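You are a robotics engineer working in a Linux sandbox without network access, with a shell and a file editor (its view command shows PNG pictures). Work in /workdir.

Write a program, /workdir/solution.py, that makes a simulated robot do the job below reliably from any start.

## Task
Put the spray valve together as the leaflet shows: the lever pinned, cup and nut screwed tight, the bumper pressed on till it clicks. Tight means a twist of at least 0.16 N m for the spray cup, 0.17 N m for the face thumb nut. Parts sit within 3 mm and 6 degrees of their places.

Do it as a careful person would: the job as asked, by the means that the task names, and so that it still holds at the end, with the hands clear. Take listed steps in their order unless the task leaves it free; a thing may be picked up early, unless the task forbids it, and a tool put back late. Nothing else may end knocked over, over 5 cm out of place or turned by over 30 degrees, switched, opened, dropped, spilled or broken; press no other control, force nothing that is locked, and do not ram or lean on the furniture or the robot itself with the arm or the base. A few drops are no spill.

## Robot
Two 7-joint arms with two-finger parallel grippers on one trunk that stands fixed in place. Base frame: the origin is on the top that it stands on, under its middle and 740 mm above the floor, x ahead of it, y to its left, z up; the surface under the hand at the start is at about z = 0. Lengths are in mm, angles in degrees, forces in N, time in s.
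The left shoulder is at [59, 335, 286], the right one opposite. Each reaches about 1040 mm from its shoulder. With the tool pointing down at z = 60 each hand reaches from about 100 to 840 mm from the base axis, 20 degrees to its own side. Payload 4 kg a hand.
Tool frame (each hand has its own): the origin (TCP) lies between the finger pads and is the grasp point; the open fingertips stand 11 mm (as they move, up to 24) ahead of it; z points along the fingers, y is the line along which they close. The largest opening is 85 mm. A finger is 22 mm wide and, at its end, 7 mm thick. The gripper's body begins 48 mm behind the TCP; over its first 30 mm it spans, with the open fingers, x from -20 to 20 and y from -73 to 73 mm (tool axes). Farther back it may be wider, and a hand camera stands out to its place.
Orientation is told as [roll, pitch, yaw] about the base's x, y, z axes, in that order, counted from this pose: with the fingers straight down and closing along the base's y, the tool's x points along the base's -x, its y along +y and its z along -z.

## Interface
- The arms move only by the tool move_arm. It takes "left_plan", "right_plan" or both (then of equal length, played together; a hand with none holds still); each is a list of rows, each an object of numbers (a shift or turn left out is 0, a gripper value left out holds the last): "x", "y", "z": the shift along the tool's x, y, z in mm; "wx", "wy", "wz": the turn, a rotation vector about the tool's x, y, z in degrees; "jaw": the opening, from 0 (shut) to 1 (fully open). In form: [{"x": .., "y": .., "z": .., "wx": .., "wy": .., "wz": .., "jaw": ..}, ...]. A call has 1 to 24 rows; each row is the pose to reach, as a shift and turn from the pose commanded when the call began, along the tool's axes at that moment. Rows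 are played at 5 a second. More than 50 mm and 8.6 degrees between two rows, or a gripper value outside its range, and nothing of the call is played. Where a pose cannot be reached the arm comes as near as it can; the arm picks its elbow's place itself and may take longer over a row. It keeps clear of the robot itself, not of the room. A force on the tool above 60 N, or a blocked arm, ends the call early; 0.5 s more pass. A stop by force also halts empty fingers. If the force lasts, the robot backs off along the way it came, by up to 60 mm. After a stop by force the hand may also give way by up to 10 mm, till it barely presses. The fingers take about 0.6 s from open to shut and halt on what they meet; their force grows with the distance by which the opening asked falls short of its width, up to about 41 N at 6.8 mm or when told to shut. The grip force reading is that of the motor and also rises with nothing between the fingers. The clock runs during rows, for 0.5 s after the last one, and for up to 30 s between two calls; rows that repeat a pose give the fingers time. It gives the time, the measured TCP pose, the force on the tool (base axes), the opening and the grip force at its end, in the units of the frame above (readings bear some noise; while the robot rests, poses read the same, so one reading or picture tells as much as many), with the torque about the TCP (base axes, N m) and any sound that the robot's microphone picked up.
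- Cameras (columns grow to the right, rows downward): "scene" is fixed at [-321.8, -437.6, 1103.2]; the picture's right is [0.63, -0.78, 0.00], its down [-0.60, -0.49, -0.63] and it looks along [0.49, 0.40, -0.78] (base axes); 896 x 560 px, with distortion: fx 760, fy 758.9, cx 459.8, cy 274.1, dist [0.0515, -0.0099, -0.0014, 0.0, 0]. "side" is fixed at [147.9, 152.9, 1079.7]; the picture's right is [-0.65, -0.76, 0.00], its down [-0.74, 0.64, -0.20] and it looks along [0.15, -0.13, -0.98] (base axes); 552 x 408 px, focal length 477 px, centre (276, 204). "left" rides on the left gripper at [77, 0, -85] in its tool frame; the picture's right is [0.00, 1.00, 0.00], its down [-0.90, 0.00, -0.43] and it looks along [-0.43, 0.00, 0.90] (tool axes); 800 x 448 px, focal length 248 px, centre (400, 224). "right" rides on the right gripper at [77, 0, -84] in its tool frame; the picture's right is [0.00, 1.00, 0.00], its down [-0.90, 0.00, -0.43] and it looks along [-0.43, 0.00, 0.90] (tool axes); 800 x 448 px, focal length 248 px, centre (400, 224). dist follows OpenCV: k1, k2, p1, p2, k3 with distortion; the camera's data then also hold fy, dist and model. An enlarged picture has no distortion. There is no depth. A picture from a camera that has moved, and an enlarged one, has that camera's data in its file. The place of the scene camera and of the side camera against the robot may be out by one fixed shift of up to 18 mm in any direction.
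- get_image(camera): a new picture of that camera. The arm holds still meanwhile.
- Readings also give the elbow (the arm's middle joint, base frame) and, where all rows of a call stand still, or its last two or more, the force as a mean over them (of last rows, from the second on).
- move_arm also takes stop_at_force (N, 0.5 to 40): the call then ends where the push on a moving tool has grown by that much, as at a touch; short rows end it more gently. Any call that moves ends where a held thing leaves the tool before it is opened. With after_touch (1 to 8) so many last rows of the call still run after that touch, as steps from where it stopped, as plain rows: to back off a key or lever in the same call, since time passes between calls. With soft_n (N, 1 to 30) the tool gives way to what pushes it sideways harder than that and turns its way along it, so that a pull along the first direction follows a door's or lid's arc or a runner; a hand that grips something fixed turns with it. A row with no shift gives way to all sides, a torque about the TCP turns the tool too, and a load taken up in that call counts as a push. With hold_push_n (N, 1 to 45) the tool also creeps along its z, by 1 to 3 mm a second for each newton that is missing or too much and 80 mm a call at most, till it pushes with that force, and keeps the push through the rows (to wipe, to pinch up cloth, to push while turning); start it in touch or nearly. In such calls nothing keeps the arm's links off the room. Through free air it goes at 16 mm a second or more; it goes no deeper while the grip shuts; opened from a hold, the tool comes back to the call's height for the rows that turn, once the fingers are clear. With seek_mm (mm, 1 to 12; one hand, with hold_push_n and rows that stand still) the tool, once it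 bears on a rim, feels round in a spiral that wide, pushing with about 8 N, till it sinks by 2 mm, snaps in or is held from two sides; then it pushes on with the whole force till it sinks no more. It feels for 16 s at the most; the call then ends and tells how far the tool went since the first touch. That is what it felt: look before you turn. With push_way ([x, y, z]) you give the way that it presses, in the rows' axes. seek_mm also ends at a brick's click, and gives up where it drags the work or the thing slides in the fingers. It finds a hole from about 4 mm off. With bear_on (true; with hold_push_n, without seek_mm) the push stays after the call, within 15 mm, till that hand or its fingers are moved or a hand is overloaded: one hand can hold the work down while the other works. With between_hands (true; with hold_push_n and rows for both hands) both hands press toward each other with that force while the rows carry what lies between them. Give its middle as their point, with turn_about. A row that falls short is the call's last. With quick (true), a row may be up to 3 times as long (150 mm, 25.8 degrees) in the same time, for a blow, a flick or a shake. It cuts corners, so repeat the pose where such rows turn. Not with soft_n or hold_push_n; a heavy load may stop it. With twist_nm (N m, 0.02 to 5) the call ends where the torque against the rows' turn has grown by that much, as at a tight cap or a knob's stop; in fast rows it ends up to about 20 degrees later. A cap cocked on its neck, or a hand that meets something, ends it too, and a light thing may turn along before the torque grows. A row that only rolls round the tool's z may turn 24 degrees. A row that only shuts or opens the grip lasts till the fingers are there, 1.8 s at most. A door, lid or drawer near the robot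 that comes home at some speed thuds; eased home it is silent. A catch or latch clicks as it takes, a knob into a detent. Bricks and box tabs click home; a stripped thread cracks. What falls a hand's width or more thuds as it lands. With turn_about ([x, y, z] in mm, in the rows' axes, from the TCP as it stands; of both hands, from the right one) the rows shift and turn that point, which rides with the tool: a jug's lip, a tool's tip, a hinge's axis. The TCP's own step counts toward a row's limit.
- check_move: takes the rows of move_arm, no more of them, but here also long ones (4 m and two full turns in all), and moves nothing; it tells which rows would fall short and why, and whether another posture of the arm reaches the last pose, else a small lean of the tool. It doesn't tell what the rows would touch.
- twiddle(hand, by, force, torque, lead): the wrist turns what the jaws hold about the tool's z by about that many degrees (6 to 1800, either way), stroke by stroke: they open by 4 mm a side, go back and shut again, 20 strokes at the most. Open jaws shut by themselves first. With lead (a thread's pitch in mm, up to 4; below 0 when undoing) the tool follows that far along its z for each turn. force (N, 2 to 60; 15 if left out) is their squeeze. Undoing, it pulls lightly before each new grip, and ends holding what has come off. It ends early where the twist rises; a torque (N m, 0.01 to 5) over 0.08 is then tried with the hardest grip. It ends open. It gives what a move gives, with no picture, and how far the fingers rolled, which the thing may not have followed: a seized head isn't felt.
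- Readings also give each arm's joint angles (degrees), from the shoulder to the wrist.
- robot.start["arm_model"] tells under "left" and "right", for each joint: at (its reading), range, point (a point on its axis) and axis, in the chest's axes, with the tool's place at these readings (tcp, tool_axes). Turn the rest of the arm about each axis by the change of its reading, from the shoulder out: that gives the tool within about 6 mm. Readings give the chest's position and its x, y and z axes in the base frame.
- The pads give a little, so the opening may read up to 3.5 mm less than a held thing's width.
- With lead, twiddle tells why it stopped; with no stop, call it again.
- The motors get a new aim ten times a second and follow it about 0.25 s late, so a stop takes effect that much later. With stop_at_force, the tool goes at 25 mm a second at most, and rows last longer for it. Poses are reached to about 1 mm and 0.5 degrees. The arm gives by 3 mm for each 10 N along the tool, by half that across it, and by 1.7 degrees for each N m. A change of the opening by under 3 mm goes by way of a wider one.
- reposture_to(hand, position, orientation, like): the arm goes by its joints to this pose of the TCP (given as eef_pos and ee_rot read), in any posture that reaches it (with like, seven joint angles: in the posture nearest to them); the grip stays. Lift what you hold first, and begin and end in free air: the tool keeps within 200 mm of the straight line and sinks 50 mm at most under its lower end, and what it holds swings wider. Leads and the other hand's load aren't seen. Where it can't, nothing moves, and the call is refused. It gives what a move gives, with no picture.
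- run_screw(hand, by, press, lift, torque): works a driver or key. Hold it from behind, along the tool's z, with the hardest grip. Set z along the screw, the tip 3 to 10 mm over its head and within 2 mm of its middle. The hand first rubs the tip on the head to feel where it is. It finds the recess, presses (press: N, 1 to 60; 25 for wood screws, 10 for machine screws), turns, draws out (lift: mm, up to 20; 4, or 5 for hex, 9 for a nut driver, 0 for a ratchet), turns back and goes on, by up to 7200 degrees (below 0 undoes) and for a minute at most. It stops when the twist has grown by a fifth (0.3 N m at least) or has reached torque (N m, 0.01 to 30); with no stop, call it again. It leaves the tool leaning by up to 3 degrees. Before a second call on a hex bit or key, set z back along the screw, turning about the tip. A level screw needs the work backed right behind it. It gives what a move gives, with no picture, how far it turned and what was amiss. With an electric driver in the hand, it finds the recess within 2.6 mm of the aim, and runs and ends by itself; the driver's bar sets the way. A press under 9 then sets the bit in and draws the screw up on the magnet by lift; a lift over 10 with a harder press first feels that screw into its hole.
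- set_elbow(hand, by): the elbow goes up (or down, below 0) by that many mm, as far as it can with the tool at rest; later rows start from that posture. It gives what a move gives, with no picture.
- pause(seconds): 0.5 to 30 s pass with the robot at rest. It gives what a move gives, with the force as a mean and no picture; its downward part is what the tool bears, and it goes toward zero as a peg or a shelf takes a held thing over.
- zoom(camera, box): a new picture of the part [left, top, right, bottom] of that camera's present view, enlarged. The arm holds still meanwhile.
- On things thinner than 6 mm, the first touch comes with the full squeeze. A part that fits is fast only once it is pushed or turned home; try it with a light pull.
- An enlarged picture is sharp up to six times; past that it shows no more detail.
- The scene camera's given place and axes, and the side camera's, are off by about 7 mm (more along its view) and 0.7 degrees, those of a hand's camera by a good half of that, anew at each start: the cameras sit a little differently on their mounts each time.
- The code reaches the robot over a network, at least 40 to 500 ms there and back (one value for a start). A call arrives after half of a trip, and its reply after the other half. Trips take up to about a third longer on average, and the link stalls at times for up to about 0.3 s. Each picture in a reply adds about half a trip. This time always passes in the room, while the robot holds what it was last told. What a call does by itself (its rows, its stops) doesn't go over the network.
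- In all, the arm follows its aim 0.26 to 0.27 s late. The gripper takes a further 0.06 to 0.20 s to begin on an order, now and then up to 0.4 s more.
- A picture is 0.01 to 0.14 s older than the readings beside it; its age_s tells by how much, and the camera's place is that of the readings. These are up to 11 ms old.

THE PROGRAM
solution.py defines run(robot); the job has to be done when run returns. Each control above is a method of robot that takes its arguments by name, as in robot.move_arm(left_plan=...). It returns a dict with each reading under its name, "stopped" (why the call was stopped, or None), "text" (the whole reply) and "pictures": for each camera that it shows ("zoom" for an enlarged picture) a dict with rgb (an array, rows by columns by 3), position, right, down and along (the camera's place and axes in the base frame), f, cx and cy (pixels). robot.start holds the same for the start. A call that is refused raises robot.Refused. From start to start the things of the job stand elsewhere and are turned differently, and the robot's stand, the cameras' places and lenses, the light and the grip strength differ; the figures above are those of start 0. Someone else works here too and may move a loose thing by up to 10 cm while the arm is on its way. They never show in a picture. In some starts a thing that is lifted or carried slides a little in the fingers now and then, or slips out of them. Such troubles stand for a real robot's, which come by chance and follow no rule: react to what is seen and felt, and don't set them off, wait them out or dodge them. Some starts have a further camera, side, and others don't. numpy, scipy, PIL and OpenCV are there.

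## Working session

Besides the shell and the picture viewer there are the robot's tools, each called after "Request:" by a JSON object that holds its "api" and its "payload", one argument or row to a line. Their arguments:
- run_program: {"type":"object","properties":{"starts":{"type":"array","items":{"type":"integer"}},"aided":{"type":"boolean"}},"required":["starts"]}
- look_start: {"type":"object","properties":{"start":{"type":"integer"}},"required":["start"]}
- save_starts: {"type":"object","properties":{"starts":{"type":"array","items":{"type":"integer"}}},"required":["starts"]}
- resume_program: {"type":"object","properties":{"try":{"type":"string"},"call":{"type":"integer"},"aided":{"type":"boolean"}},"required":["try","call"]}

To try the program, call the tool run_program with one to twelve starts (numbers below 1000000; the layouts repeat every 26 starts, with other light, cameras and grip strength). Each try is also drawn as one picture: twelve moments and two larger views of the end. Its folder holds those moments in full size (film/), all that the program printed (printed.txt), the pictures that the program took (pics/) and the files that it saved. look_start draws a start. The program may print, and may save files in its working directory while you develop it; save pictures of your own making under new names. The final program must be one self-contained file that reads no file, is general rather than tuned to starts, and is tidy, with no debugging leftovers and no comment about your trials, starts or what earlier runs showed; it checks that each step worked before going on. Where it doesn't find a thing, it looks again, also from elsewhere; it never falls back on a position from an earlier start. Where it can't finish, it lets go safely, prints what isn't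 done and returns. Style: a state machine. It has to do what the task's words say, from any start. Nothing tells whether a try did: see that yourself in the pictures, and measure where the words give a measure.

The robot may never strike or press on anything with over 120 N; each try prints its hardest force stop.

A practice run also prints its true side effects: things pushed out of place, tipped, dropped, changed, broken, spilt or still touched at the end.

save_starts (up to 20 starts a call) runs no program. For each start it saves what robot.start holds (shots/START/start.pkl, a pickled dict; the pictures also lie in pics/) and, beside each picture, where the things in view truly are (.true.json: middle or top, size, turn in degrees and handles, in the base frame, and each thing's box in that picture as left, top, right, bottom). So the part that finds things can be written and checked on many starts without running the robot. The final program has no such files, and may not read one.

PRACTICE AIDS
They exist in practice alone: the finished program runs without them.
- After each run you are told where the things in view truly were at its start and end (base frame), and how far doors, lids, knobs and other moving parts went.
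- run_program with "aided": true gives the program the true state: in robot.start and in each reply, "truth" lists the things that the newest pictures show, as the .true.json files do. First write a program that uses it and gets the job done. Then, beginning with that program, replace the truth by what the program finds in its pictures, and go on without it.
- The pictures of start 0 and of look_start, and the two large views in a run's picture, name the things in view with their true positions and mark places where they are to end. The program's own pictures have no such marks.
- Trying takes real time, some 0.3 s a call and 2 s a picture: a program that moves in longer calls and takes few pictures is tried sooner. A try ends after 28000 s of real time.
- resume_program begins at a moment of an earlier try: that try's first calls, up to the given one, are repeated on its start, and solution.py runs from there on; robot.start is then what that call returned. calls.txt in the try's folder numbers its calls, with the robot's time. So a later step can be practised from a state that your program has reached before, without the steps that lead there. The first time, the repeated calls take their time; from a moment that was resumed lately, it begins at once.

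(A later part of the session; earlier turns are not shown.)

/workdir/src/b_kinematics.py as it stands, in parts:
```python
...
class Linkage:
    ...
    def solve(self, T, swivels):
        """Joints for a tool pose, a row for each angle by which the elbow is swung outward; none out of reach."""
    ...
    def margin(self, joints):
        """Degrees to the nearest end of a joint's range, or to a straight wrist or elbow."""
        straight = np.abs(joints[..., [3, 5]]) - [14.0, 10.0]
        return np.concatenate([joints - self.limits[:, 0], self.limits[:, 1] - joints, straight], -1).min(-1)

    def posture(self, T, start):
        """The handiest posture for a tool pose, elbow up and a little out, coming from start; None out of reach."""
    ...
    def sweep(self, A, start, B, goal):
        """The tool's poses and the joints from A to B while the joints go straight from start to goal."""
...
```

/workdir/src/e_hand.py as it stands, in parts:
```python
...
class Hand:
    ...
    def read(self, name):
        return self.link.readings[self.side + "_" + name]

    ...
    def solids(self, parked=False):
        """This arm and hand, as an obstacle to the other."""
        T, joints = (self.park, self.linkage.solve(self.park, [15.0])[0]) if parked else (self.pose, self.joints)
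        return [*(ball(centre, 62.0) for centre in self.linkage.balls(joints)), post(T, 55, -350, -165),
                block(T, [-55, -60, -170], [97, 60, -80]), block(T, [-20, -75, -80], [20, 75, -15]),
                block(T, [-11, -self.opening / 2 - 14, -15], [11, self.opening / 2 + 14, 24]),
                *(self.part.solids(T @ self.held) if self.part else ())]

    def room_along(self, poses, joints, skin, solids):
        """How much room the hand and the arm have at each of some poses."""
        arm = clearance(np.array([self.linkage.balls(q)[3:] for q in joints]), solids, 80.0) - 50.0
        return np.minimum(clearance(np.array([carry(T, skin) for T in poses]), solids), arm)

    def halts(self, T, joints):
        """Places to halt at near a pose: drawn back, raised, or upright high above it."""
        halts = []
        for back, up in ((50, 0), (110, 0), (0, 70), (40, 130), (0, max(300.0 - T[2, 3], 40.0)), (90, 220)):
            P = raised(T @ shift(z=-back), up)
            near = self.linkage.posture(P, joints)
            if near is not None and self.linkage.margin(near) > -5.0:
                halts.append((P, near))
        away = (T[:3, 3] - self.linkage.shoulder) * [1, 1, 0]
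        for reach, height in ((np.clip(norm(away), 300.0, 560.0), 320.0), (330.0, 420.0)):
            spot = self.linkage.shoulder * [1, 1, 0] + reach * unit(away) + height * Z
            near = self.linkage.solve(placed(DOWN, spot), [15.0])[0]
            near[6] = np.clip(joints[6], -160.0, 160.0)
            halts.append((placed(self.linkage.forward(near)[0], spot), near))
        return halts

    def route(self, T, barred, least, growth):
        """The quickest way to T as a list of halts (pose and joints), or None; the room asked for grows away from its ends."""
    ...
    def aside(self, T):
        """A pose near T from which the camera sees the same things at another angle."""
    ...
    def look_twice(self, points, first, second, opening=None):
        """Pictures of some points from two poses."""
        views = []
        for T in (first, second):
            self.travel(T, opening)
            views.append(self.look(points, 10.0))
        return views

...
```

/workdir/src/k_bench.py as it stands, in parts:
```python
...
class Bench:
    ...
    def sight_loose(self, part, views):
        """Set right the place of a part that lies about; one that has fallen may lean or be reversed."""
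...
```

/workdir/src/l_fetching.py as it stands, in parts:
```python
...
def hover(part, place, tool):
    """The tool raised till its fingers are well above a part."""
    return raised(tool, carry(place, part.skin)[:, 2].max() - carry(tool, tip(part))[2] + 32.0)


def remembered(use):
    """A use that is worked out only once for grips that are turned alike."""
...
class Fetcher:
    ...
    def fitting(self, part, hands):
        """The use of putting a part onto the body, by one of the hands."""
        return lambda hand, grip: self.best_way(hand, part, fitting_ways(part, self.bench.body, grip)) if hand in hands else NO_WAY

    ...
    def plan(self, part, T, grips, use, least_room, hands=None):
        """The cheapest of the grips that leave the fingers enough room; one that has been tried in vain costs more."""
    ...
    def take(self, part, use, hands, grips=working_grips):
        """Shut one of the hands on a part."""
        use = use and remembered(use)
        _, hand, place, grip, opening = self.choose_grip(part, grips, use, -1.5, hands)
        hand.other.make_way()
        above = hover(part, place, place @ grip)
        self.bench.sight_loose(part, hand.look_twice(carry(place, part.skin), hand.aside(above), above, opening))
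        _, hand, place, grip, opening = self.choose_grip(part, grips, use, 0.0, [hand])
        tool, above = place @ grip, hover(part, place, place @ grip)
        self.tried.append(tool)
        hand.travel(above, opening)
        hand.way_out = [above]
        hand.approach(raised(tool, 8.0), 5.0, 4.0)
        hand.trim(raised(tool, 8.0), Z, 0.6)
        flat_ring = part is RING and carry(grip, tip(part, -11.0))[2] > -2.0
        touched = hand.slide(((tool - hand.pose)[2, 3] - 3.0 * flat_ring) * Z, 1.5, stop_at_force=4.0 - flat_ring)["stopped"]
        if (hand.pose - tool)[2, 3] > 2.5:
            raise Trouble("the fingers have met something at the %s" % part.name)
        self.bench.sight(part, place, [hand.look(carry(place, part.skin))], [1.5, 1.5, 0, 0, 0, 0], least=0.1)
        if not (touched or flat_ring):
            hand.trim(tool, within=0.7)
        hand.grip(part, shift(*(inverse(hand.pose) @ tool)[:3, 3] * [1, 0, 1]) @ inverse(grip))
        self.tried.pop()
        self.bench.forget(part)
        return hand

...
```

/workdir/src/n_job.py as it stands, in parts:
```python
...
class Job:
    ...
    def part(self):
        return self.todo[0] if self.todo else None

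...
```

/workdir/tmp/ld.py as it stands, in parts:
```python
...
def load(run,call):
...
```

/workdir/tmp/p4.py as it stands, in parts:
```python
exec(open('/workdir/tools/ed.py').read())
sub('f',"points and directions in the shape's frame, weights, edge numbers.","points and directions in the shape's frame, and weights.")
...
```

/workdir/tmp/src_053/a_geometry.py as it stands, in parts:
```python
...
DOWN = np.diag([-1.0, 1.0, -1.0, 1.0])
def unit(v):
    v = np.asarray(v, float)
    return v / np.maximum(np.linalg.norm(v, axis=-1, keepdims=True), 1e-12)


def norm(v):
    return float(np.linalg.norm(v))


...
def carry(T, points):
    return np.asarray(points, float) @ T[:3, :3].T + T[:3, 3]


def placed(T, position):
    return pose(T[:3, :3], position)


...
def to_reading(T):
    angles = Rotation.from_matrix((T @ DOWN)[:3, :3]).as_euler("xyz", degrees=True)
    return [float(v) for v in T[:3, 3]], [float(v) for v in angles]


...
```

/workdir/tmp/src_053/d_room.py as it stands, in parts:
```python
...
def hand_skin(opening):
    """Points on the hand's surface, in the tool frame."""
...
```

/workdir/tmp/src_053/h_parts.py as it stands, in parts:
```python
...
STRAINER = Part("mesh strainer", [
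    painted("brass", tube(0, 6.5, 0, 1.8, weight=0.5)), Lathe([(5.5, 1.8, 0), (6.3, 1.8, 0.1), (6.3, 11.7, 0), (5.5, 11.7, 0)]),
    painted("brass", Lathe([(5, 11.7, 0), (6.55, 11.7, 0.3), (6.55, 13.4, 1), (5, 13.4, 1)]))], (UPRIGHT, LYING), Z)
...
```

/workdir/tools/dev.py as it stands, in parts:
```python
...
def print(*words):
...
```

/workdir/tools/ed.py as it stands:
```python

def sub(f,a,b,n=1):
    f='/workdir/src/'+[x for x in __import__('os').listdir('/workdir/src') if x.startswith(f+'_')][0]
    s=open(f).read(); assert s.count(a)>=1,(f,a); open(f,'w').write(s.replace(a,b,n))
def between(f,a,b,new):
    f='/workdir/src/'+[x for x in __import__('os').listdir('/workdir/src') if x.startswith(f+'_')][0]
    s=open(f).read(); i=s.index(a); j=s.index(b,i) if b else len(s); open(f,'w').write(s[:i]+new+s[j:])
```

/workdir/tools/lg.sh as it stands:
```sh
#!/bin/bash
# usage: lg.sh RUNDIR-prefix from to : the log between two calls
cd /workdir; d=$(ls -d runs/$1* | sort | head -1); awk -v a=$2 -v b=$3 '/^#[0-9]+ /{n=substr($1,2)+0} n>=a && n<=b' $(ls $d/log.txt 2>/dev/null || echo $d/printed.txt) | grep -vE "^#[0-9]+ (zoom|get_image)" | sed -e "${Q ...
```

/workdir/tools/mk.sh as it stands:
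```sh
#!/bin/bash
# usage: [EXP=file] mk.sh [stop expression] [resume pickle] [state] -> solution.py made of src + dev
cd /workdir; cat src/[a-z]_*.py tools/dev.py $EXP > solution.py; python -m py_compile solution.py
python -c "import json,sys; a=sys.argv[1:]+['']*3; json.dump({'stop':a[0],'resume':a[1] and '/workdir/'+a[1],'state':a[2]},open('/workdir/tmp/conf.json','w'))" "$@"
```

Request:
{"api": "resume_program", "payload": {
  "try": "053_start28",
  "call": 247,
  "aided": true
}}

```text
start 28: the program ran to its end; ended at 2136 s after 554 calls; force stops 0; side effects: none; picture: runs/056_start28/film.png
truly, at the start (base frame, mm): spray valve body middle [215.0, 94.0, 90.0], turned -95.0 degrees; hold-open ring middle [320.0, 415.0, 15.0], turned -90.0 degrees; valve cartridge middle [199.0, 298.0, 19.0], turned 0.0 degrees; squeeze lever middle [258.0, -179.0, 20.0], turned -90.0 degrees; pivot pin middle [206.0, 405.0, 18.0], turned -90.0 degrees; mesh strainer middle [-5.0, 287.0, 7.0], turned 33.0 degrees; flow restrictor middle [363.0, 256.0, 9.0], turned -132.0 degrees; face gasket middle [280.0, -290.0, 15.0], turned -90.0 degrees; spray face middle [379.0, 20.0, 6.0], turned -76.0 degrees; spray cup middle [230.0, -68.0, 23.0], turned -164.0 degrees; face thumb nut middle [373.0, -346.0, 12.0], turned 147.0 degrees; rubber bumper middle [363.0, 159.0, 11.0], turned -113.0 degrees; spray valve leaflet middle [573.0, 47.0, 133.0], turned -90.0 degrees; grey parts tray middle [290.0, -235.0, 7.0], turned -90.0 degrees; grey parts tray middle [290.0, 355.0, 9.0], turned -90.0 degrees
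truly, at the end (base frame, mm): spray valve body middle [219.0, 138.0, 90.0], turned 0.0 degrees; hold-open ring middle [217.0, 140.0, 22.0], turned 124.0 degrees; valve cartridge middle [278.0, 189.0, 28.0], turned 168.0 degrees; squeeze lever middle [309.0, 174.0, 16.0], turned 9.0 degrees; pivot pin middle [256.0, 123.0, 157.0], turned -1.0 degrees; mesh strainer middle [-5.0, 287.0, 7.0], turned 33.0 degrees; flow restrictor middle [363.0, 256.0, 9.0], turned -132.0 degrees; face gasket middle [280.0, -290.0, 15.0], turned -90.0 degrees; spray face middle [379.0, 20.0, 6.0], turned -76.0 degrees; spray cup middle [230.0, -68.0, 23.0], turned -164.0 degrees; face thumb nut middle [373.0, -346.0, 12.0], turned 147.0 degrees; rubber bumper middle [363.0, 159.0, 11.0], turned -113.0 degrees; grey parts tray middle [290.0, 355.0, 9.0], turned -90.0 degrees
Not done: hold-open ring, mesh strainer, flow restrictor, sp
```

```bash
cd /workdir; for r in 054_start8 055_start1 056_start28; do echo == $r; W=150 tools/lg.sh $r 0 9999 | grep -v "^#.* mv \|^#.* rp " | head -30 | cut -c1-150; done; head -c 600 runs/054_start8/printed.txt; ls runs/054_start8 | head -50 | tr '\n' ' '
```

```text
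== 054_start8
STATE check_seat face gasket call=513 t=1261 real=0 
  SEE cup [515, 517] sp=[4,4,2,0,0,0] sup=0.10 merit=0.05 moved=[1.9,-2.0,-0.3]/[0,0,0] err=[49.7,-188.4,163.6] tilt=124
In check_seat: the spray cup is not seen where it should be
STATE recover face gasket call=517 t=1266 real=14 cup[-47,185,27]/124 gask[0,0,164]/12
STATE survey face gasket call=519 t=1279 real=30 cup[-47,185,27]/124 gask[0,0,164]/12
  FIND valve body 0.12 [352,49,90] truth ([359.0, 36.0, 90.0], 0)
  FIND valve body 0.10 [360,20,90] truth ([359.0, 36.0, 90.0], 0)
  FIND valve body 0.16 [360,35,90] truth ([359.0, 36.0, 90.0], 0)
  FIND valve body 0.00 None truth ([359.0, 36.0, 90.0], 0)
  FIND valve body 0.00 None truth ([359.0, 36.0, 90.0], 0)
In survey: the valve body has not been found
STATE recover face gasket call=583 t=1439 real=333 cup[-47,185,27]/124 gask[0,0,164]/12
STATE survey face gasket call=585 t=1448 real=341 cup[-47,185,27]/124 gask[0,0,164]/12
  FIND valve body 0.08 [352,18,90] truth ([359.0, 36.0, 90.0], 0)
  FIND valve body 0.11 [361,20,90] truth ([359.0, 36.0, 90.0], 0)
  FIND valve body 0.23 [360,36,90] truth ([359.0, 36.0, 90.0], 0)
  FIND valve body 0.00 None truth ([359.0, 36.0, 90.0], 0)
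  FIND valve body 0.00 None truth ([359.0, 36.0, 90.0], 0)
STATE check_seat face gasket call=649 t=1607 real=646 cup[-47,185,27]/124 gask[0,0,164]/12
  SEE cup [653, 655] sp=[4,4,2,0,0,0] sup=0.09 merit=0.04 moved=[3.3,-2.7,0]/[0,0,0] err=[51.0,-187.5,163.9] tilt=124
In check_seat: the spray cup is not seen where it should be
STATE recover face gasket call=655 t=1628 real=677 cup[-47,185,27]/124 gask[0,0,164]/12
STATE survey face gasket call=657 t=1641 real=693 cup[-47,185,27]/124 gask[0,0,164]/12
  FIND valve body 0.13 [359,18,90] truth ([359.0, 36.0, 90.0], 0)
  FIND valve body 0.09 [364,42,90] truth ([359.0, 36.0, 90.0], 0)
  FIND valve body 0.22 [360,36,90] truth ([359.0, 36.0, 90.0], 0)
  FIND valve body 0.00 None truth ([359.0, 36.0, 90.0], 0)
  FIND valve body 0.00 None truth ([359.0, 36.0, 90.0], 0)
STATE check_seat face gasket call=721 t=1798 real=965 cup[-47,185,27]/124 gask[0,0,164]/12
  SEE cup [725, 727] sp=[4,4,2,0,0,0] sup=0.09 merit=0.04 moved=[3.4,-2.7,-0.2]/[0,0,0] err=[51.1,-187.5,163.7] tilt=124
== 055_start1
STATE survey face gasket call=472 t=1210 real=0 
STATE drop_in face gasket call=484 t=1226 real=49 rest[0,-1,175]/0 cup[0,0,191]/0
  PLAN face gasket right cost=151 cam=30 open=55 tcp=[342.2,-12.1,45.9]
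  SEE gasket [488, 490] sp=[6,6,4,0,0,0] sup=0.23 merit=0.14 moved=[-2.0,1.6,3.3]/[0,0,0] err=[-0.4,0.8,-2.6] tilt=14
  SEE gasket [488, 490] sp=[6,6,4,10,10,0] sup=0.35 merit=0.29 moved=[-1.4,-1.1,2.0]/[-2.3,7.6,0] err=[-1.9,-0.3,-0.6] tilt=14
  SEE gasket [488, 490] sp=[6,6,4,10,10,0] sup=0.35 merit=0.29 moved=[-3.5,0.4,5.2]/[-2.2,7.8,0] err=[-1.9,-0.4,-0.7] tilt=14
  SEE gasket [488, 490] sp=[6,6,4,12,12,0] sup=0.25 merit=0.13 moved=[-2.1,1.6,-2.5]/[-2.9,13.9,1.2] err=[-0.5,0.8,-1.1] tilt=14
  SEE gasket [488, 490] sp=[6,6,4,12,12,0] sup=0.22 merit=0.01 moved=[-2.3,1.5,-2.1]/[-2.9,2.4,0.1] err=[-0.7,0.6,-0.7] tilt=14
  SEE gasket [488, 490] sp=[6,6,4,12,12,0] sup=0.27 merit=0.14 moved=[-2.2,1.6,-3.0]/[-12.1,2.7,-1.1] err=[-0.7,0.7,-1.6] tilt=14
  SEE gasket [488, 490] sp=[6,6,4,12,12,0] sup=0.34 merit=0.30 moved=[-3.4,0.2,-2.0]/[-16.3,-7.1,-2.6] err=[-1.8,-0.6,-0.6] tilt=14
  SEE gasket [488, 490] sp=[6,6,4,12,12,0] sup=0.65 merit=0.60 moved=[-2.3,1.5,-2.7]/[-6.6,-8.5,-2.6] err=[-0.8,0.6,-1.4] tilt=14
  SEE gasket [488, 490] sp=[6,6,4,12,12,0] sup=0.65 merit=0.60 moved=[-2.3,1.5,-2.8]/[8.5,-2.2,1.8] err=[-0.8,0.6,-1.4] tilt=14
  SEE gasket [488, 490] sp=[6,6,4,12,12,0] sup=0.65 merit=0.60 moved=[-2.3,1.5,-2.8]/[15.1,12.8,5.1] err=[-0.8,0.6,-1.4] tilt=14
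  SEE gasket [488, 490] sp=[6,6,4,12,12,0] sup=0.24 merit=0.13 moved=[-2.3,1.6,-2.6]/[9.3,7.5,-0.5] err=[-0.7,0.8,-1.2] tilt=14
  SEE gasket [488, 490] sp=[6,6,4,12,12,10] sup=0.15 merit=0.00 moved=[7.1,-1.4,-3.0]/[4.0,4.5,-0.9] err=[8.6,-2.2,5.1] tilt=14
  SEE gasket [488, 490] sp=[6,6,4,12,12,10] sup=0.15 merit=0.05 moved=[-3.3,5.6,-1.6]/[1.2,-9.7,1.6] err=[-1.7,4.7,6.5] tilt=14
  SEE gasket [488, 490] sp=[6,6,4,12,12,10] sup=0.13 merit=0.04 moved=[-5.8,-4.2,1.6]/[3.2,5.6,-1.5] err=[-4.2,-5.1,9.6] tilt=14
  SEE gasket [488, 490] sp=[6,6,4,12,12,10] sup=0.17 merit=0.00 moved=[-3.8,2.4,2.5]/[-7.4,8.8,-0.6] err=[-2.2,1.5,10.5] tilt=14
  SEE gasket [488, 490] sp=[6,6,4,12,12,10] sup=0.19 merit=0.00 moved=[-4.2,1.3,2.1]/[-7.3,1.9,-0.9] err=[-2.7,0.5,10.1] tilt=14
  SEE gasket [488, 490] sp=[6,6,4,12,12,10] sup=0.23 merit=0.11 moved=[-1.2,2.0,-4.3]/[6.0,-6.4,3.4] err=[0.4,1.2,3.7] tilt=14
  SEE gasket [488, 490] sp=[6,6,4,12,12,10] sup=0.21 merit=0.00 moved=[-3.1,0.3,2.6]/[-7.9,5.3,2.1] err=[-1.5,-0.6,10.7] tilt=14
  SEE gasket [488, 490] sp=[6,6,4,12,12,10] sup=0.17 merit=0.00 moved=[1.8,4.3,0.9]/[7.4,5.7,-0.5] err=[3.3,3.5,8.9] tilt=14
  SEE gasket [488, 490] sp=[6,6,4,6,6,0] sup=0.65 merit=0.60 moved=[0,0,0]/[0,0,0] err=[-0.8,0.6,-1.4] tilt=14
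  SEE gasket [488, 490] sp=[2,2,0,0,0,0] sup=0.51 merit=0.47 moved=[0.5,0.4,0]/[0,0,0] err=[-0.3,1.1,-0.8] tilt=14
  PLAN face gasket right cost=68 cam=31 open=55 tcp=[343.4,-8.8,49.1]
In drop_in: the right hand met something on its way
STATE recover face gasket call=492 t=1307 real=195 rest[0,-1,175]/0 cup[0,0,191]/0
STATE survey face gasket call=494 t=1313 real=202 rest[0,-1,175]/0 cup[0,0,191]/0
STATE drop_in face gasket call=506 t=1329 real=242 rest[0,-1,175]/0 cup[0,0,191]/0
  PLAN face gasket right cost=217 cam=30 open=55 tcp=[342.5,-12.7,45.9]
== 056_start28
STATE recover mesh strainer call=247 t=535 real=0 
STATE survey mesh strainer call=251 t=551 real=21 leve[90,36,16]/83 pin[37,-15,157]/103
  FIND valve body 0.30 [218,138,90] truth ([219.0, 138.0, 90.0], 0)
  FIND mesh strainer 0.11 [284,201,7] truth ([-5.0, 287.0, 7.0], 0)
  FIND valve body 0.24 [219,138,90] truth ([219.0, 138.0, 90.0], 0)
  FIND mesh strainer 0.11 [280,204,7] truth ([-5.0, 287.0, 7.0], 0)
  FIND valve body 0.23 [219,138,90] truth ([219.0, 138.0, 90.0], 0)
  FIND mesh strainer 0.20 [2,276,7] truth ([-5.0, 287.0, 7.0], 0)
  FIND valve body 0.03 [285,220,90] truth ([219.0, 138.0, 90.0], 0)
  FIND mesh strainer 0.13 [283,202,25] truth ([-5.0, 287.0, 7.0], 0)
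  FIND valve body 0.02 [303,321,90] truth ([219.0, 138.0, 90.0], 0)
  FIND mesh strainer 0.14 [283,202,25] truth ([-5.0, 287.0, 7.0], 0)
STATE drop_in mesh strainer call=349 t=765 real=474 leve[90,36,16]/83 pin[37,-15,157]/103
  PLAN mesh strainer left cost=424 cam=20 open=29 tcp=[-7.3,272.8,28.0]
In drop_in: the left hand finds no way to its goal
STATE recover mesh strainer call=350 t=808 real=551 leve[90,36,16]/83 pin[37,-15,157]/103
STATE survey mesh strainer call=351 t=838 real=574 leve[90,36,16]/83 pin[37,-15,157]/103
  FIND valve body 0.26 [218,138,90] truth ([219.0, 138.0, 90.0], 0)
  FIND mesh strainer 0.15 [294,206,7] truth ([-5.0, 287.0, 7.0], 0)
  FIND valve body 0.32 [218,138,90] truth ([219.0, 138.0, 90.0], 0)
  FIND mesh strainer 0.11 [279,201,7] truth ([-5.0, 287.0, 7.0], 0)
STATE drop_in mesh strainer call=410 t=975 real=831 leve[90,36,16]/83 pin[37,-15,157]/103
  PLAN mesh strainer right cost=179 cam=-140 open=29 tcp=[-13.0,279.2,28.0]
In drop_in: the right hand finds no way to its goal
STATE recover mesh strainer call=410 t=975 real=864 leve[90,36,16]/83 pin[37,-15,157]/103
STATE survey mesh strainer call=411 t=1009 real=901 leve[90,36,16]/83 pin[37,-15,157]/103
  FIND valve body 0.30 [218,138,90] truth ([219.0, 138.0, 90.0], 0)
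  FIND mesh strainer 0.12 [284,201,7] truth ([-5.0, 287.0, 7.0], 0)
  FIND mesh strainer 0.17 [-8,288,7] truth ([-5.0, 287.0, 7.0], 0)
STATE drop_in mesh strainer call=468 t=1121 real=1123 leve[90,36,16]/83 pin[37,-15,157]/103
Not done: hold-open ring, face gasket, spray face, face thum
calls.txt film film.png log.txt pics printed.txt sights.pkl solution.py state_1003.pkl state_513.pkl state_517.pkl state_519.pkl state_583.pkl state_585.pkl state_649.pkl state_655.pkl state_657.pkl state_721.pkl state_727.pkl state_729.pkl state_793.pkl state_795.pkl state_859.pkl state_865.pkl state_867.pkl state_931.pkl state_933.pkl state_997.pkl 
```

```bash
cd /workdir; nproc; free -m | head -2; W=150 tools/lg.sh 055_start1 488 9999 | grep -v "sp=\[6,6,4,12,12" | cut -c1-150 | head -90
```

```text
2
               total        used        free      shared  buff/cache   available
Mem:            3987         329        3707          13         148        3657
#489 rp r  p=[342.5,-13.4,76.0] r=[0,-30,-150] F=[-0.2,0.1,0.3] w=54.7 t=1273
  SEE gasket [488, 490] sp=[6,6,4,0,0,0] sup=0.23 merit=0.14 moved=[-2.0,1.6,3.3]/[0,0,0] err=[-0.4,0.8,-2.6] tilt=14
  SEE gasket [488, 490] sp=[6,6,4,10,10,0] sup=0.35 merit=0.29 moved=[-1.4,-1.1,2.0]/[-2.3,7.6,0] err=[-1.9,-0.3,-0.6] tilt=14
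  SEE gasket [488, 490] sp=[6,6,4,10,10,0] sup=0.35 merit=0.29 moved=[-3.5,0.4,5.2]/[-2.2,7.8,0] err=[-1.9,-0.4,-0.7] tilt=14
  SEE gasket [488, 490] sp=[6,6,4,6,6,0] sup=0.65 merit=0.60 moved=[0,0,0]/[0,0,0] err=[-0.8,0.6,-1.4] tilt=14
  SEE gasket [488, 490] sp=[2,2,0,0,0,0] sup=0.51 merit=0.47 moved=[0.5,0.4,0]/[0,0,0] err=[-0.3,1.1,-0.8] tilt=14
  PLAN face gasket right cost=68 cam=31 open=55 tcp=[343.4,-8.8,49.1]
#491 rp r  p=[343.1,-9.5,85.9] r=[-1,-30,-149] F=[-0.7,0.5,-0.1] w=54.7 t=1304
#492 mv r6 sf4.0 p=[344.3,-8.6,61.6] r=[-1,-30,-149] F=[1.9,1.3,-0.8] w=54.7 t=1307 STOP: row 6 force
In drop_in: the right hand met something on its way
STATE recover face gasket call=492 t=1307 real=195 rest[0,-1,175]/0 cup[0,0,191]/0
#493 mv r2 sf8.0 p=[343.4,-11.4,87.7] r=[-1,-30,-149] F=[0,0.8,-0.2] w=54.7 t=1309
#494 rp r  p=[359.8,-491.2,375.8] r=[0,0,180] F=[-0.2,-0.4,0.1] w=54.7 t=1313
STATE survey face gasket call=494 t=1313 real=202 rest[0,-1,175]/0 cup[0,0,191]/0
#495 rp l  p=[300.0,230.2,470.3] r=[0,0,0] F=[-0.4,0.3,0.5] w=21.5 t=1319
#501 rp r  p=[299.7,-230.9,469.9] r=[0,0,0] F=[0.5,-0.2,0.4] w=54.7 t=1329
STATE drop_in face gasket call=506 t=1329 real=242 rest[0,-1,175]/0 cup[0,0,191]/0
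  PLAN face gasket right cost=217 cam=30 open=55 tcp=[342.5,-12.7,45.9]
#507 rp l  p=[359.7,490.1,375.4] r=[0,0,180] F=[-0.1,-0.2,-0.5] w=21.5 t=1366
#508 rp r  p=[331.7,50.2,110.1] r=[0,-30,-150] F=[0.1,-0.7,0.3] w=54.7 t=1375
#510 rp r  p=[342.7,-13.6,75.6] r=[0,-30,-150] F=[-0.1,-1.0,-0.4] w=54.7 t=1377
  SEE gasket [509, 511] sp=[6,6,4,0,0,0] sup=0.24 merit=0.10 moved=[-1.9,2.9,1.7]/[0,0,0] err=[0,1.4,-4.1] tilt=14
  SEE gasket [509, 511] sp=[6,6,4,10,10,0] sup=0.30 merit=0.18 moved=[-0.2,0.1,1.1]/[0.2,4.8,0] err=[-0.2,1.5,-3.1] tilt=14
  SEE gasket [509, 511] sp=[6,6,4,10,10,0] sup=0.30 merit=0.18 moved=[-2.1,2.9,2.7]/[0.5,5.1,0] err=[-0.3,1.4,-3.2] tilt=14
  SEE gasket [509, 511] sp=[6,6,4,6,6,0] sup=0.67 merit=0.63 moved=[0,0,0]/[0,0,0] err=[-0.2,1.2,-0.8] tilt=14
  SEE gasket [509, 511] sp=[2,2,0,0,0,0] sup=0.65 merit=0.61 moved=[-0.2,-0.2,0]/[0,0,0] err=[-0.4,1.1,-1.0] tilt=14
  PLAN face gasket right cost=78 cam=-2 open=55 tcp=[343.5,-10.2,49.0]
#512 rp r  p=[344.0,-11.2,85.3] r=[7,-28,178] F=[-0.8,-0.3,0.7] w=54.7 t=1410
#513 mv r6 sf4.0 p=[344.6,-10.8,57.8] r=[7,-28,178] F=[0.1,0,0.4] w=54.7 t=1412
#514 mv r1  p=[342.8,-11.1,57.5] r=[7,-28,178] F=[0.5,-0.5,0.5] w=54.7 t=1413
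#515 mv r1  p=[344.7,-10.6,57.8] r=[7,-28,178] F=[0.3,0.7,0.3] w=54.7 t=1414
#516 mv r1  p=[343.7,-11.8,57.5] r=[7,-28,178] F=[-0.8,0,0.4] w=54.7 t=1415
#517 mv r6 sf4.0 p=[343.6,-12.7,48.5] r=[7,-28,178] F=[-0.6,0.5,-0.2] w=54.7 t=1417
  SEE gasket [518] sp=[2,2,0,0,0,0] sup=0.65 merit=0.56 moved=[0,0.4,0]/[0,0,0] err=[-0.4,1.4,-1.0] tilt=14
#519 mv r1  p=[342.9,-10.6,49.8] r=[7,-28,178] F=[0.3,0.1,0.1] w=54.7 t=1418
#520 mv r1  p=[343.0,-10.8,49.7] r=[7,-28,178] F=[-0.2,0.6,1.0] w=54.7 t=1420
#521 mv r1  p=[343.0,-10.8,49.7] r=[7,-28,178] F=[-0.3,-0.3,-0.4] w=38.7 t=1421
#522 mv r2 sf8.0 p=[343.8,-12.0,85.9] r=[7,-28,178] F=[0.2,0.1,-0.5] w=38.7 t=1423
#523 rp r  p=[351.7,134.8,63.4] r=[0,-15,180] F=[0.1,-1.5,0.6] w=38.7 t=1426
#524 mv r6 sf2.5 p=[352.3,132.6,38.6] r=[0,-15,180] F=[0.2,-0.2,-0.3] w=38.7 t=1428
#525 mv r8 sf2.5 p=[352.1,133.7,31.2] r=[0,-15,180] F=[0.4,-0.3,-0.9] w=38.7 t=1430 STOP: row 8 force
#526 mv r2  p=[352.1,133.7,31.2] r=[0,-15,180] F=[0,-0.3,0.1] w=53.0 t=1432
#527 mv r2 sf8.0 p=[352.3,134.4,64.6] r=[0,-15,180] F=[0.1,0.2,0.2] w=53.0 t=1434
  PLAN face gasket right cost=9 cam=20 open=55 tcp=[350.1,134.5,29.4]
#528 rp r  p=[288.2,111.7,99.9] r=[0,0,-160] F=[-0.3,-0.2,-0.2] w=53.0 t=1436
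#529 mv r1  p=[288.4,111.6,99.4] r=[0,0,-160] F=[0.1,-0.9,0.2] w=55.1 t=1438
#531 rp r  p=[350.7,134.0,64.4] r=[0,0,-160] F=[0.8,-0.8,-0.2] w=55.1 t=1440
  SEE gasket [530, 532] sp=[6,6,4,0,0,0] sup=0.82 merit=0.80 moved=[-0.1,0.2,-0.1]/[0,0,0] err=[-0.9,0.7,-0.4] tilt=0
  SEE gasket [530, 532] sp=[6,6,4,10,10,0] sup=0.82 merit=0.81 moved=[0,0,0]/[0.1,0.3,0] err=[-0.9,0.7,-0.4] tilt=0
  SEE gasket [530, 532] sp=[6,6,4,10,10,0] sup=0.82 merit=0.81 moved=[-0.1,0.2,-0.1]/[0.1,0.3,0] err=[-0.9,0.7,-0.4] tilt=0
  SEE gasket [530, 532] sp=[2,2,0,0,0,0] sup=0.81 merit=0.80 moved=[0,0,0]/[0,0,0] err=[-0.9,0.7,-0.3] tilt=0
  PLAN face gasket right cost=6 cam=20 open=55 tcp=[350.0,134.7,29.4]
#533 mv r6 sf4.0 p=[349.9,133.7,37.2] r=[0,0,-160] F=[-0.5,0.8,1.4] w=55.1 t=1451
#534 mv r1  p=[351.5,133.8,37.5] r=[0,0,-160] F=[0.6,0,-0.9] w=55.1 t=1452
#535 mv r1  p=[350.4,134.4,37.1] r=[0,0,-160] F=[0.1,0.3,0] w=55.1 t=1453
#536 mv r6 sf4.0 p=[350.4,134.5,29.6] r=[0,0,-160] F=[0.5,0,0.9] w=55.1 t=1455
  SEE gasket [537] sp=[2,2,0,0,0,0] sup=0.73 merit=0.71 moved=[0.5,0,0]/[0,0,0] err=[-0.3,0.7,-0.3] tilt=0
#538 mv r1  p=[350.3,134.3,29.4] r=[0,0,-160] F=[-0.6,0,-0.4] w=39.5 t=1457
#539 mv r2 sf8.0 p=[352.6,134.8,65.2] r=[0,0,-160] F=[0.7,0.6,0.6] w=39.5 t=1459
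#540 rp r  p=[352.7,134.8,235.6] r=[0,0,-160] F=[0.1,-0.2,0.8] w=39.5 t=1462
#541 rp r  p=[279.7,-13.1,266.3] r=[0,0,137] F=[-0.1,0.4,0.3] w=39.5 t=1465
#542 rp l  p=[230.8,150.2,288.3] r=[-22,0,20] F=[-0.4,0.6,1.1] w=21.5 t=1470
  SEE cup [543, 544] sp=[4,4,2,0,0,0] sup=0.52 merit=0.51 moved=[-0.1,-0.6,0]/[0,0,0] err=[-0.8,0.7,-0.1] tilt=0
  SEE gasket [545, 546] sp=[1,1,1,1,2,1] sup=0.55 merit=0.53 moved=[0.2,-0.3,0.7]/[-0.2,0.1,0] err=[-0.6,0.6,-0.1] tilt=0
  SEE gasket [545, 546] sp=[5,1,5,2,6,2] sup=0.55 merit=0.53 moved=[0.2,-0.3,0.7]/[-0.3,0.1,0] err=[-0.6,0.6,-0.1] tilt=0
#547 rp l  p=[360.0,489.6,376.1] r=[0,0,180] F=[-0.5,-0.5,-0.7] w=21.5 t=1486
#548 mv r3  p=[300.8,-34.3,256.1] r=[0,0,137] F=[0.1,0.5,0.7] w=39.5 t=1487
#549 mv r6 sf3.0 p=[302.1,-33.8,224.1] r=[0,0,137] F=[-0.9,-0.4,-1.1] w=39.5 t=1489
#550 mv r1  p=[300.9,-33.3,224.4] r=[0,0,137] F=[0.1,0.6,0] w=39.5 t=1490
#551 mv r1  p=[301.4,-34.6,224.4] r=[0,0,137] F=[-0.6,-0.1,0.2] w=39.5 t=1491
#552 mv r1  p=[301.1,-33.3,224.1] r=[0,0,137] F=[1.0,0.3,-0.3] w=39.5 t=1492
#553 mv r10 sf3.0 p=[301.3,-34.8,220.6] r=[0,0,137] F=[0.1,-0.5,1.2] w=39.5 t=1494 STOP: row 5 force
#554 mv r2  p=[301.3,-34.8,220.5] r=[0,0,137] F=[0.5,0.1,0.6] w=48.4 t=1496
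#555 mv r4 sf8.0 p=[301.7,-35.8,282.0] r=[0,0,137] F=[-0.5,0,-0.8] w=48.4 t=1499
STATE check_seat face gasket call=555 t=1499 real=561 cup[0,0,191]/0 gask[-1,-1,190]/0
#556 rp r  p=[254.2,11.3,293.6] r=[0,0,137] F=[-0.3,0.4,-0.6] w=48.4 t=1501
#558 rp r  p=[300.9,-34.0,258.2] r=[0,0,137] F=[0.3,0,0.4] w=48.4 t=1503
  SEE cup [557, 559] sp=[4,4,2,0,0,0] sup=0.57 merit=0.55 moved=[-0.2,0.6,-1.8]/[0,0,0] err=[-1.0,1.3,-2.0] tilt=0
  SEE gasket [557, 559] sp=[1,1,4,0,0,0] sup=0.55 merit=0.48 moved=[0.1,-0.6,0]/[0,0,0] err=[0,1.7,-1.2] tilt=0
NOTE gask 0.6 -0.5
Not done: hold-open ring, spray face, face thumb nut, rubber bumper
MEM 428 MB
```

```bash
cd /workdir; Q='s/zzz//' W=190 tools/lg.sh 056_start28 247 252 | cut -c1-190 | head -12; Q='s/zzz//' W=190 tools/lg.sh 056_start28 348 352 | cut -c1-190; grep "^In \|PLAN" runs/056_start28/log.txt | cut -c1-120
```

```text
#248 mv l2  p=[359.7,490.3,376.4] r=[0,0,180] F=[-0.5,-0.1,-0.3] w=13.8 q=[-90,28,-95,88,27,94,-4] t=536
#249 rp r  p=[293.4,22.1,257.1] r=[27,61,-65] F=[0.1,0.1,0] w=24.0 q=[-30,36,-69,144,-127,26,-161] t=541
#250 rp r  p=[390.5,-361.0,375.4] r=[0,0,180] F=[0.3,0.1,0.1] w=24.0 q=[-68,11,-75,90,11,87,-7] t=549
#251 rp r  p=[360.3,-491.2,375.7] r=[0,0,180] F=[0,-0.1,0.4] w=24.0 q=[-87,13,-72,89,12,87,15] t=551
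STATE survey mesh strainer call=251 t=551 real=21 leve[90,36,16]/83 pin[37,-15,157]/103
#252 rp l  p=[299.7,230.1,470.9] r=[0,0,0] F=[1.2,0.1,1.4] w=13.8 q=[-65,19,-117,81,18,107,132] t=559
  FIND mesh strainer 0.14 [283,202,25] truth ([-5.0, 287.0, 7.0], 0)
STATE drop_in mesh strainer call=349 t=765 real=474 leve[90,36,16]/83 pin[37,-15,157]/103
  PLAN mesh strainer left cost=424 cam=20 open=29 tcp=[-7.3,272.8,28.0]
#350 rp r  p=[360.9,-490.2,375.6] r=[0,0,180] F=[-0.4,-0.1,-1.0] w=24.0 q=[-87,13,-73,89,13,88,14] t=808
In drop_in: the left hand finds no way to its goal
STATE recover mesh strainer call=350 t=808 real=551 leve[90,36,16]/83 pin[37,-15,157]/103
#351 rp l  p=[360.4,489.8,375.6] r=[0,0,-180] F=[-0.6,1.3,-0.8] w=13.8 q=[-88,13,-73,89,12,88,14] t=838
STATE survey mesh strainer call=351 t=838 real=574 leve[90,36,16]/83 pin[37,-15,157]/103
#352 rp l  p=[300.1,230.5,470.1] r=[0,0,0] F=[0.1,-0.9,-0.3] w=13.8 q=[22,-6,0,82,0,104,158] t=846
  PLAN mesh strainer left cost=424 cam=20 open=29 tcp=[-7.3,272.8,28.0] (20.3s)
In drop_in: the left hand finds no way to its goal
  PLAN mesh strainer right cost=179 cam=-140 open=29 tcp=[-13.0,279.2,28.0] (14.4s)
In drop_in: the right hand finds no way to its goal
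  PLAN mesh strainer right cost=182 cam=-150 open=29 tcp=[-13.9,280.4,28.0] (13.2s)
In drop_in: the right hand finds no way to its goal
  PLAN mesh strainer left cost=254 cam=20 open=29 tcp=[-14.6,281.6,28.0] (20.6s)
In drop_in: the left hand finds no way to its goal
  PLAN mesh strainer right cost=187 cam=-150 open=29 tcp=[-13.0,280.6,28.0] (9.6s)
In drop_in: the right hand finds no way to its goal
  PLAN mesh strainer right cost=183 cam=-150 open=29 tcp=[-13.8,280.6,28.0] (14.7s)
In drop_in: the right hand finds no way to its goal
  PLAN mesh strainer right cost=181 cam=-150 open=29 tcp=[-14.9,281.4,28.0] (14.0s)
In drop_in: the right hand finds no way to its goal
  PLAN mesh strainer left cost=254 cam=20 open=29 tcp=[-14.7,281.8,28.0] (20.7s)
In drop_in: the left hand finds no way to its goal
```

```bash
cd /workdir; tools/mk.sh >/dev/null; ls shots | tr '\n' ' '; cd tmp; cat > t1.py <<'E'
exec(open('ld.py').read())
import time
job=load('053_start28',250); 
for h in job.hands:
    q=h.linkage.solve(h.park,[15.0])[0]; p,o=to_reading(h.park)
    job.link.readings.update({h.side+'_eef_pos':p,h.side+'_ee_rot':o,h.side+'_joint angles':q}); h.aim=h.reading
f=job.fetcher; T=job.bench.places[STRAINER]; print(T[:3,3])
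for hands in ([job.hands[0]],[job.hands[1]]):
  for grips,use in ((working_grips,remembered(f.fitting(STRAINER,job.hands))),(moving_grips,None)):
    t=time.time(); p=f.plan(STRAINER,T,grips,use,-1.5,hands)
    if p.hand is None: print('none'); continue
    h=p.hand; above=hover(STRAINER,p.place,p.place@p.grip); aside=h.aside(above)
    print(h.side,grips.__name__,p.cost,above[:3,3],to_reading(above)[1],aside[:3,3],time.time()-t)
    skin = np.vstack([hand_skin(h.opening)[::3], h.load]); solids=h.room.solids()+h.other.solids()
    for G in (aside,above):
        q=h.linkage.posture(G,h.joints); print('  q',q,None if q is None else (h.linkage.margin(q),h.room_along([G],[q],skin,solids)))
        t=time.time()
        for a in ((28,0.15),(7,0.05)):
            r=h.route(G,[],*a); print('   ',a,None if r is None else [(P[:3,3].round(),q.round()) for P,q in r],time.time()-t)
        if q is not None:
          for P,u in h.halts(G,q):
            poses,js=h.linkage.sweep(G,q,P,u); print('      halt',P[:3,3],u,h.room_along(poses,js,skin,solids).min(),h.room_along(poses,js,skin,solids)[-1])
E
python t1.py
```

```text
0 1 10 11 12 2 3 4 5 6 7 8 9 [ -6.2 286.    0. ]
none
left moving_grips 208.19986524630679 [-15.  282.8  62.6] [-4.0711099922733015e-13, 45.00000000000018, -160.00000000000028] [-76.1 260.5  97.6] 2.511544704437256
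  q [118.9  55.5 -58.7 121.3  29.6  77.3 136.9] (np.float64(23.741372332546348), array([26.6]))
    (28, 0.15) None 11.35627794265747
    (7, 0.05) None 22.014109134674072
      halt [-109.3  248.4  132.9] [119.1  52.9 -61.  113.7  26.   85.4 140. ] 26.646225225875327 27.375743217931714
      halt [-149.2  233.9  175.4] [128.5  42.9 -45.6 103.7  16.6  90.6 155.4] 26.646225225875327 30.0
      halt [-76.1 260.5 167.6] [114.1  47.8 -67.  119.   22.2  86.4 139.1] -1.1120042270149497 -1.1120042270149497
      halt [-102.7  250.9  255.9] [118.   32.3 -57.7 107.8  11.5  98.4 154.9] 23.24782891058922 30.0
      halt [-76.1 260.5 300. ] [109.2  27.3 -67.5 108.5   8.4 104.  154.6] 8.50078036041947 30.0
      halt [-135.9  238.8  381.2] [132.6  21.  -35.8  87.4   4.7 119.9 169.2] 26.646225225875327 30.0
      halt [-207.2  193.7  320. ] [ 64.8   9.9 -99.4 104.8  10.1  77.  136.9] -31.404051697172847 30.0
      halt [-233.9  180.1  420. ] [ 83.4   9.  -81.8  83.5   8.9  95.1 136.9] -13.464024774993106 30.0
  q [118.5  58.9 -55.7 133.5  36.3  65.2 129.7] (np.float64(11.489514056733185), array([2.]))
    (28, 0.15) None 7.406101703643799
    (7, 0.05) None 16.463310480117798
      halt [-48.3 270.7  97.9] [117.3  54.6 -59.7 126.8  30.   73.8 134.9] 1.9869991673320797 18.426373365162902
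      halt [-88.1 256.2 140.4] [125.4  42.5 -46.7 117.8  18.5  78.7 152.4] 1.9869991673320797 30.0
      halt [-15.  282.8 132.6] [112.5  49.1 -66.1 132.2  25.5  74.5 134.5] -10.77182826002786 -10.77182826002786
      halt [-41.6 273.1 220.9] [112.   30.9 -62.2 122.   12.   87.7 153.1] 1.9869991673320797 30.0
      halt [-15.  282.8 300. ] [ 93.3  23.6 -83.1 118.9   6.1 101.2 153.8] -22.68811644209263 1.9869991673320655
      halt [-74.8 261.  346.2] [118.6  15.9 -48.8 103.4   4.3 110.7 168.7] 1.9869991673320797 30.0
      halt [-193.9  170.3  320. ] [ 59.7   9.9 -99.4 104.8  10.1  77.  129.7] -46.572733884261964 30.0
      halt [-219.3  154.4  420. ] [ 78.3   9.  -81.8  83.5   8.9  95.1 129.7] -27.156660983339208 30.0
none
none
```

```bash
cd /workdir; ls shots/2/pics; python -c "
import cv2,glob
import numpy as np
a=cv2.imread(glob.glob('shots/2/pics/*scene.png')[0]); 
cv2.imwrite('tmp/m.png',cv2.resize(a,None,fx=1.6,fy=1.6))"
```

```text
000_left.json
000_left.png
000_left.true.json
000_right.json
000_right.png
000_right.true.json
000_scene.json
000_scene.png
000_scene.true.json
000_side.json
000_side.png
000_side.true.json
```

View /workdir/tmp/m.png

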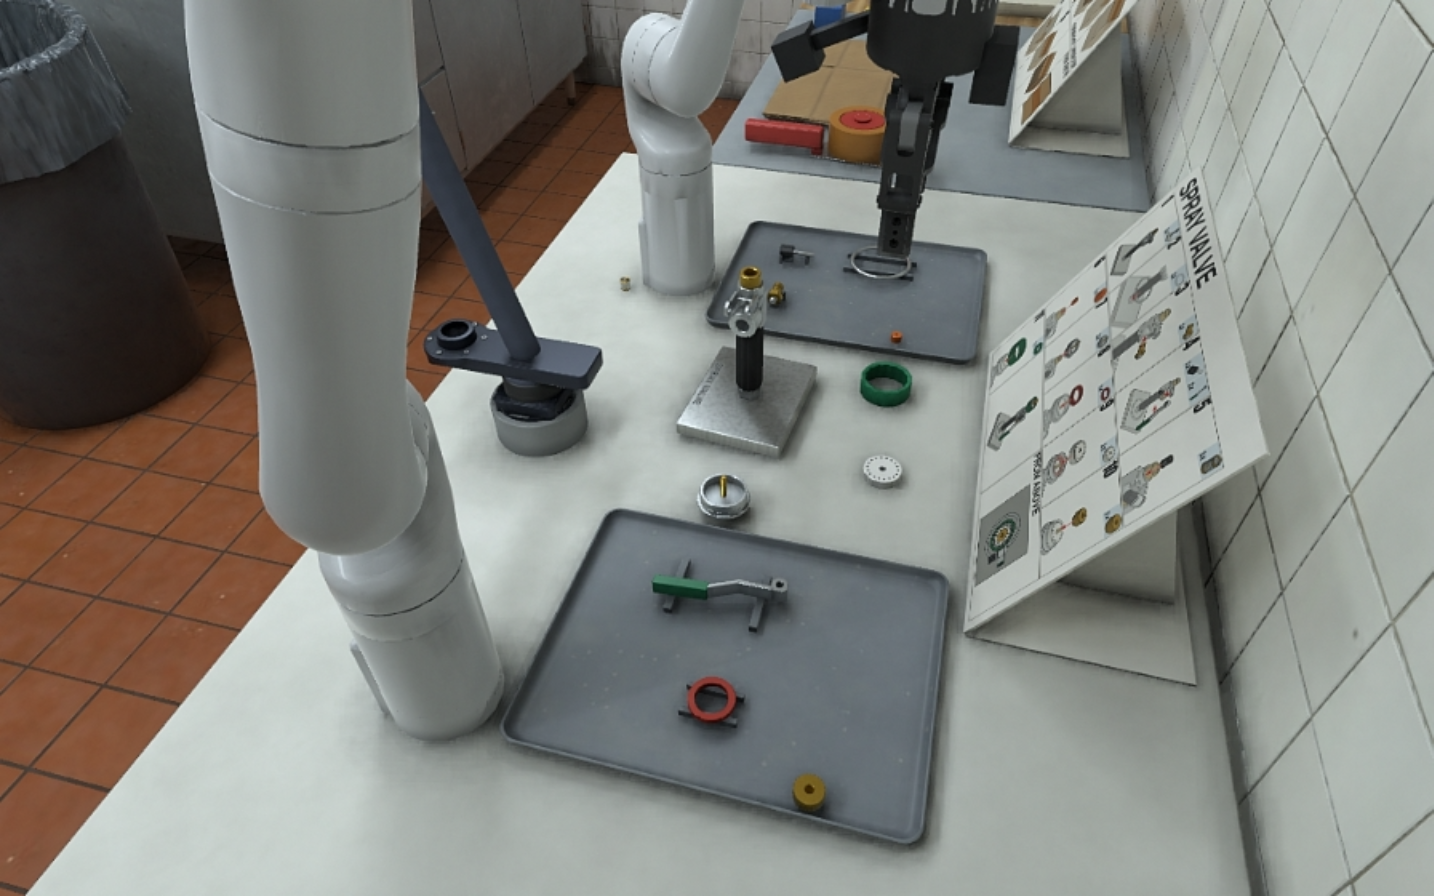

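```bash
cd /workdir; cat > /tmp/p.py <<'E'
exec(open('/workdir/tools/ed.py').read())
sub('e','''        for reach, height in ((np.clip(norm(away), 300.0, 560.0), 320.0), (330.0, 420.0)):
            spot = self.linkage.shoulder * [1, 1, 0] + reach * unit(away) + height * Z
            near = self.linkage.solve(placed(DOWN, spot), [15.0])[0]
''','''        for reach, height, swivel in ((np.clip(norm(away), 300.0, 560.0), 320.0, 15.0), (330.0, 420.0, 15.0), (170.0, 460.0, 0.0)):
            spot = self.linkage.shoulder * [1, 1, 0] + reach * unit(away) + height * Z
            near = self.linkage.solve(placed(DOWN, spot), [swivel])[0]
''')
sub('e','drawn back, raised, or upright high above it."""','drawn back, raised, upright high above it, or folded up to get past the mast."""')
sub('l','''        self.bench.sight_loose(part, hand.look_twice(carry(place, part.skin), hand.aside(above), above, opening))
''','''        self.tried.append(place @ grip)
        views = hand.look_twice(carry(place, part.skin), hand.aside(above), above, opening)
        self.tried.pop()
        self.bench.sight_loose(part, views)
''')
E
python /tmp/p.py; tools/mk.sh; cd tmp; cat > t1.py <<'E'
exec(open('ld.py').read())
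import time
job=load('053_start28',250); 
def put(h,T,q):
    p,o=to_reading(T)
    job.link.readings.update({h.side+'_eef_pos':p,h.side+'_ee_rot':o,h.side+'_joint angles':q}); h.aim=h.reading; h.bias=np.zeros(3)
def park():
    for h in job.hands: put(h,h.park,h.linkage.solve(h.park,[15.0])[0])
f=job.fetcher
for xy in ((-6.2,286),(-7.5,287.5)):
 T=placed(job.bench.places[STRAINER],[*xy,0]); 
 for hands in ([job.hands[0]],[job.hands[1]]):
  for grips,use in ((moving_grips,None),):
    park()
    t=time.time(); p=f.plan(STRAINER,T,grips,use,-1.5,hands)
    if p.hand is None: print('none'); continue
    h=p.hand; above=hover(STRAINER,p.place,p.place@p.grip); aside=h.aside(above)
    print(h.side,grips.__name__,p.cost,above[:3,3],np.round(to_reading(above)[1]),aside[:3,3],time.time()-t)
    for G in (aside,above,h.park):
        t=time.time()
        for a in ((28,0.15),(7,0.05)):
            r=h.route(G,[],*a); print('   ',a,None if r is None else [(P[:3,3].round(),q.round()) for P,q in r],time.time()-t)
            if r: put(h,*r[-1]); break
E
python t1.py
```

```text
left moving_grips 208.2310517396476 [-15.  282.8  62.6] [  -0.   45. -160.] [-76.1 260.6  97.6] 2.2609760761260986
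    (28, 0.15) [(array([210., 410., 460.]), array([-28., -18.,   0.,  93.,   0., 106.,  16.])), (array([-91., 253., 460.]), array([153., -18.,   0.,  93.,   0., 106., 137.])), (array([-76., 261.,  98.]), array([119.,  56., -59., 121.,  30.,  77., 137.]))] 12.231134176254272
    (28, 0.15) [(array([-15., 283.,  63.]), array([119.,  59., -56., 134.,  36.,  65., 130.]))] 0.017355680465698242
    (28, 0.15) [(array([-84., 240., 460.]), array([148., -18.,   0.,  93.,   0., 106., 130.])), (array([210., 410., 460.]), array([-28., -18.,   0.,  93.,   0., 106.,  40.])), (array([360., 490., 376.]), array([ 35.,  10.,  75.,  90., -10.,  87.,  40.]))] 4.311312913894653
none
left moving_grips 204.1738133699992 [-16.3 284.3  62.6] [  -0.   45. -160.] [-77.4 262.1  97.6] 1.7046189308166504
    (28, 0.15) [(array([210., 410., 460.]), array([-28., -18.,   0.,  93.,   0., 106.,  16.])), (array([-92., 255., 460.]), array([154., -18.,   0.,  93.,   0., 106., 137.])), (array([-77., 262.,  98.]), array([119.,  56., -59., 121.,  29.,  77., 137.]))] 9.88386058807373
    (28, 0.15) [(array([-16., 284.,  63.]), array([119.,  59., -56., 133.,  36.,  65., 130.]))] 0.017474651336669922
    (28, 0.15) [(array([-86., 243., 460.]), array([149., -18.,   0.,  93.,   0., 106., 130.])), (array([210., 410., 460.]), array([-28., -18.,   0.,  93.,   0., 106.,  40.])), (array([360., 490., 376.]), array([ 35.,  10.,  75.,  90., -10.,  87.,  40.]))] 4.136977434158325
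none
```

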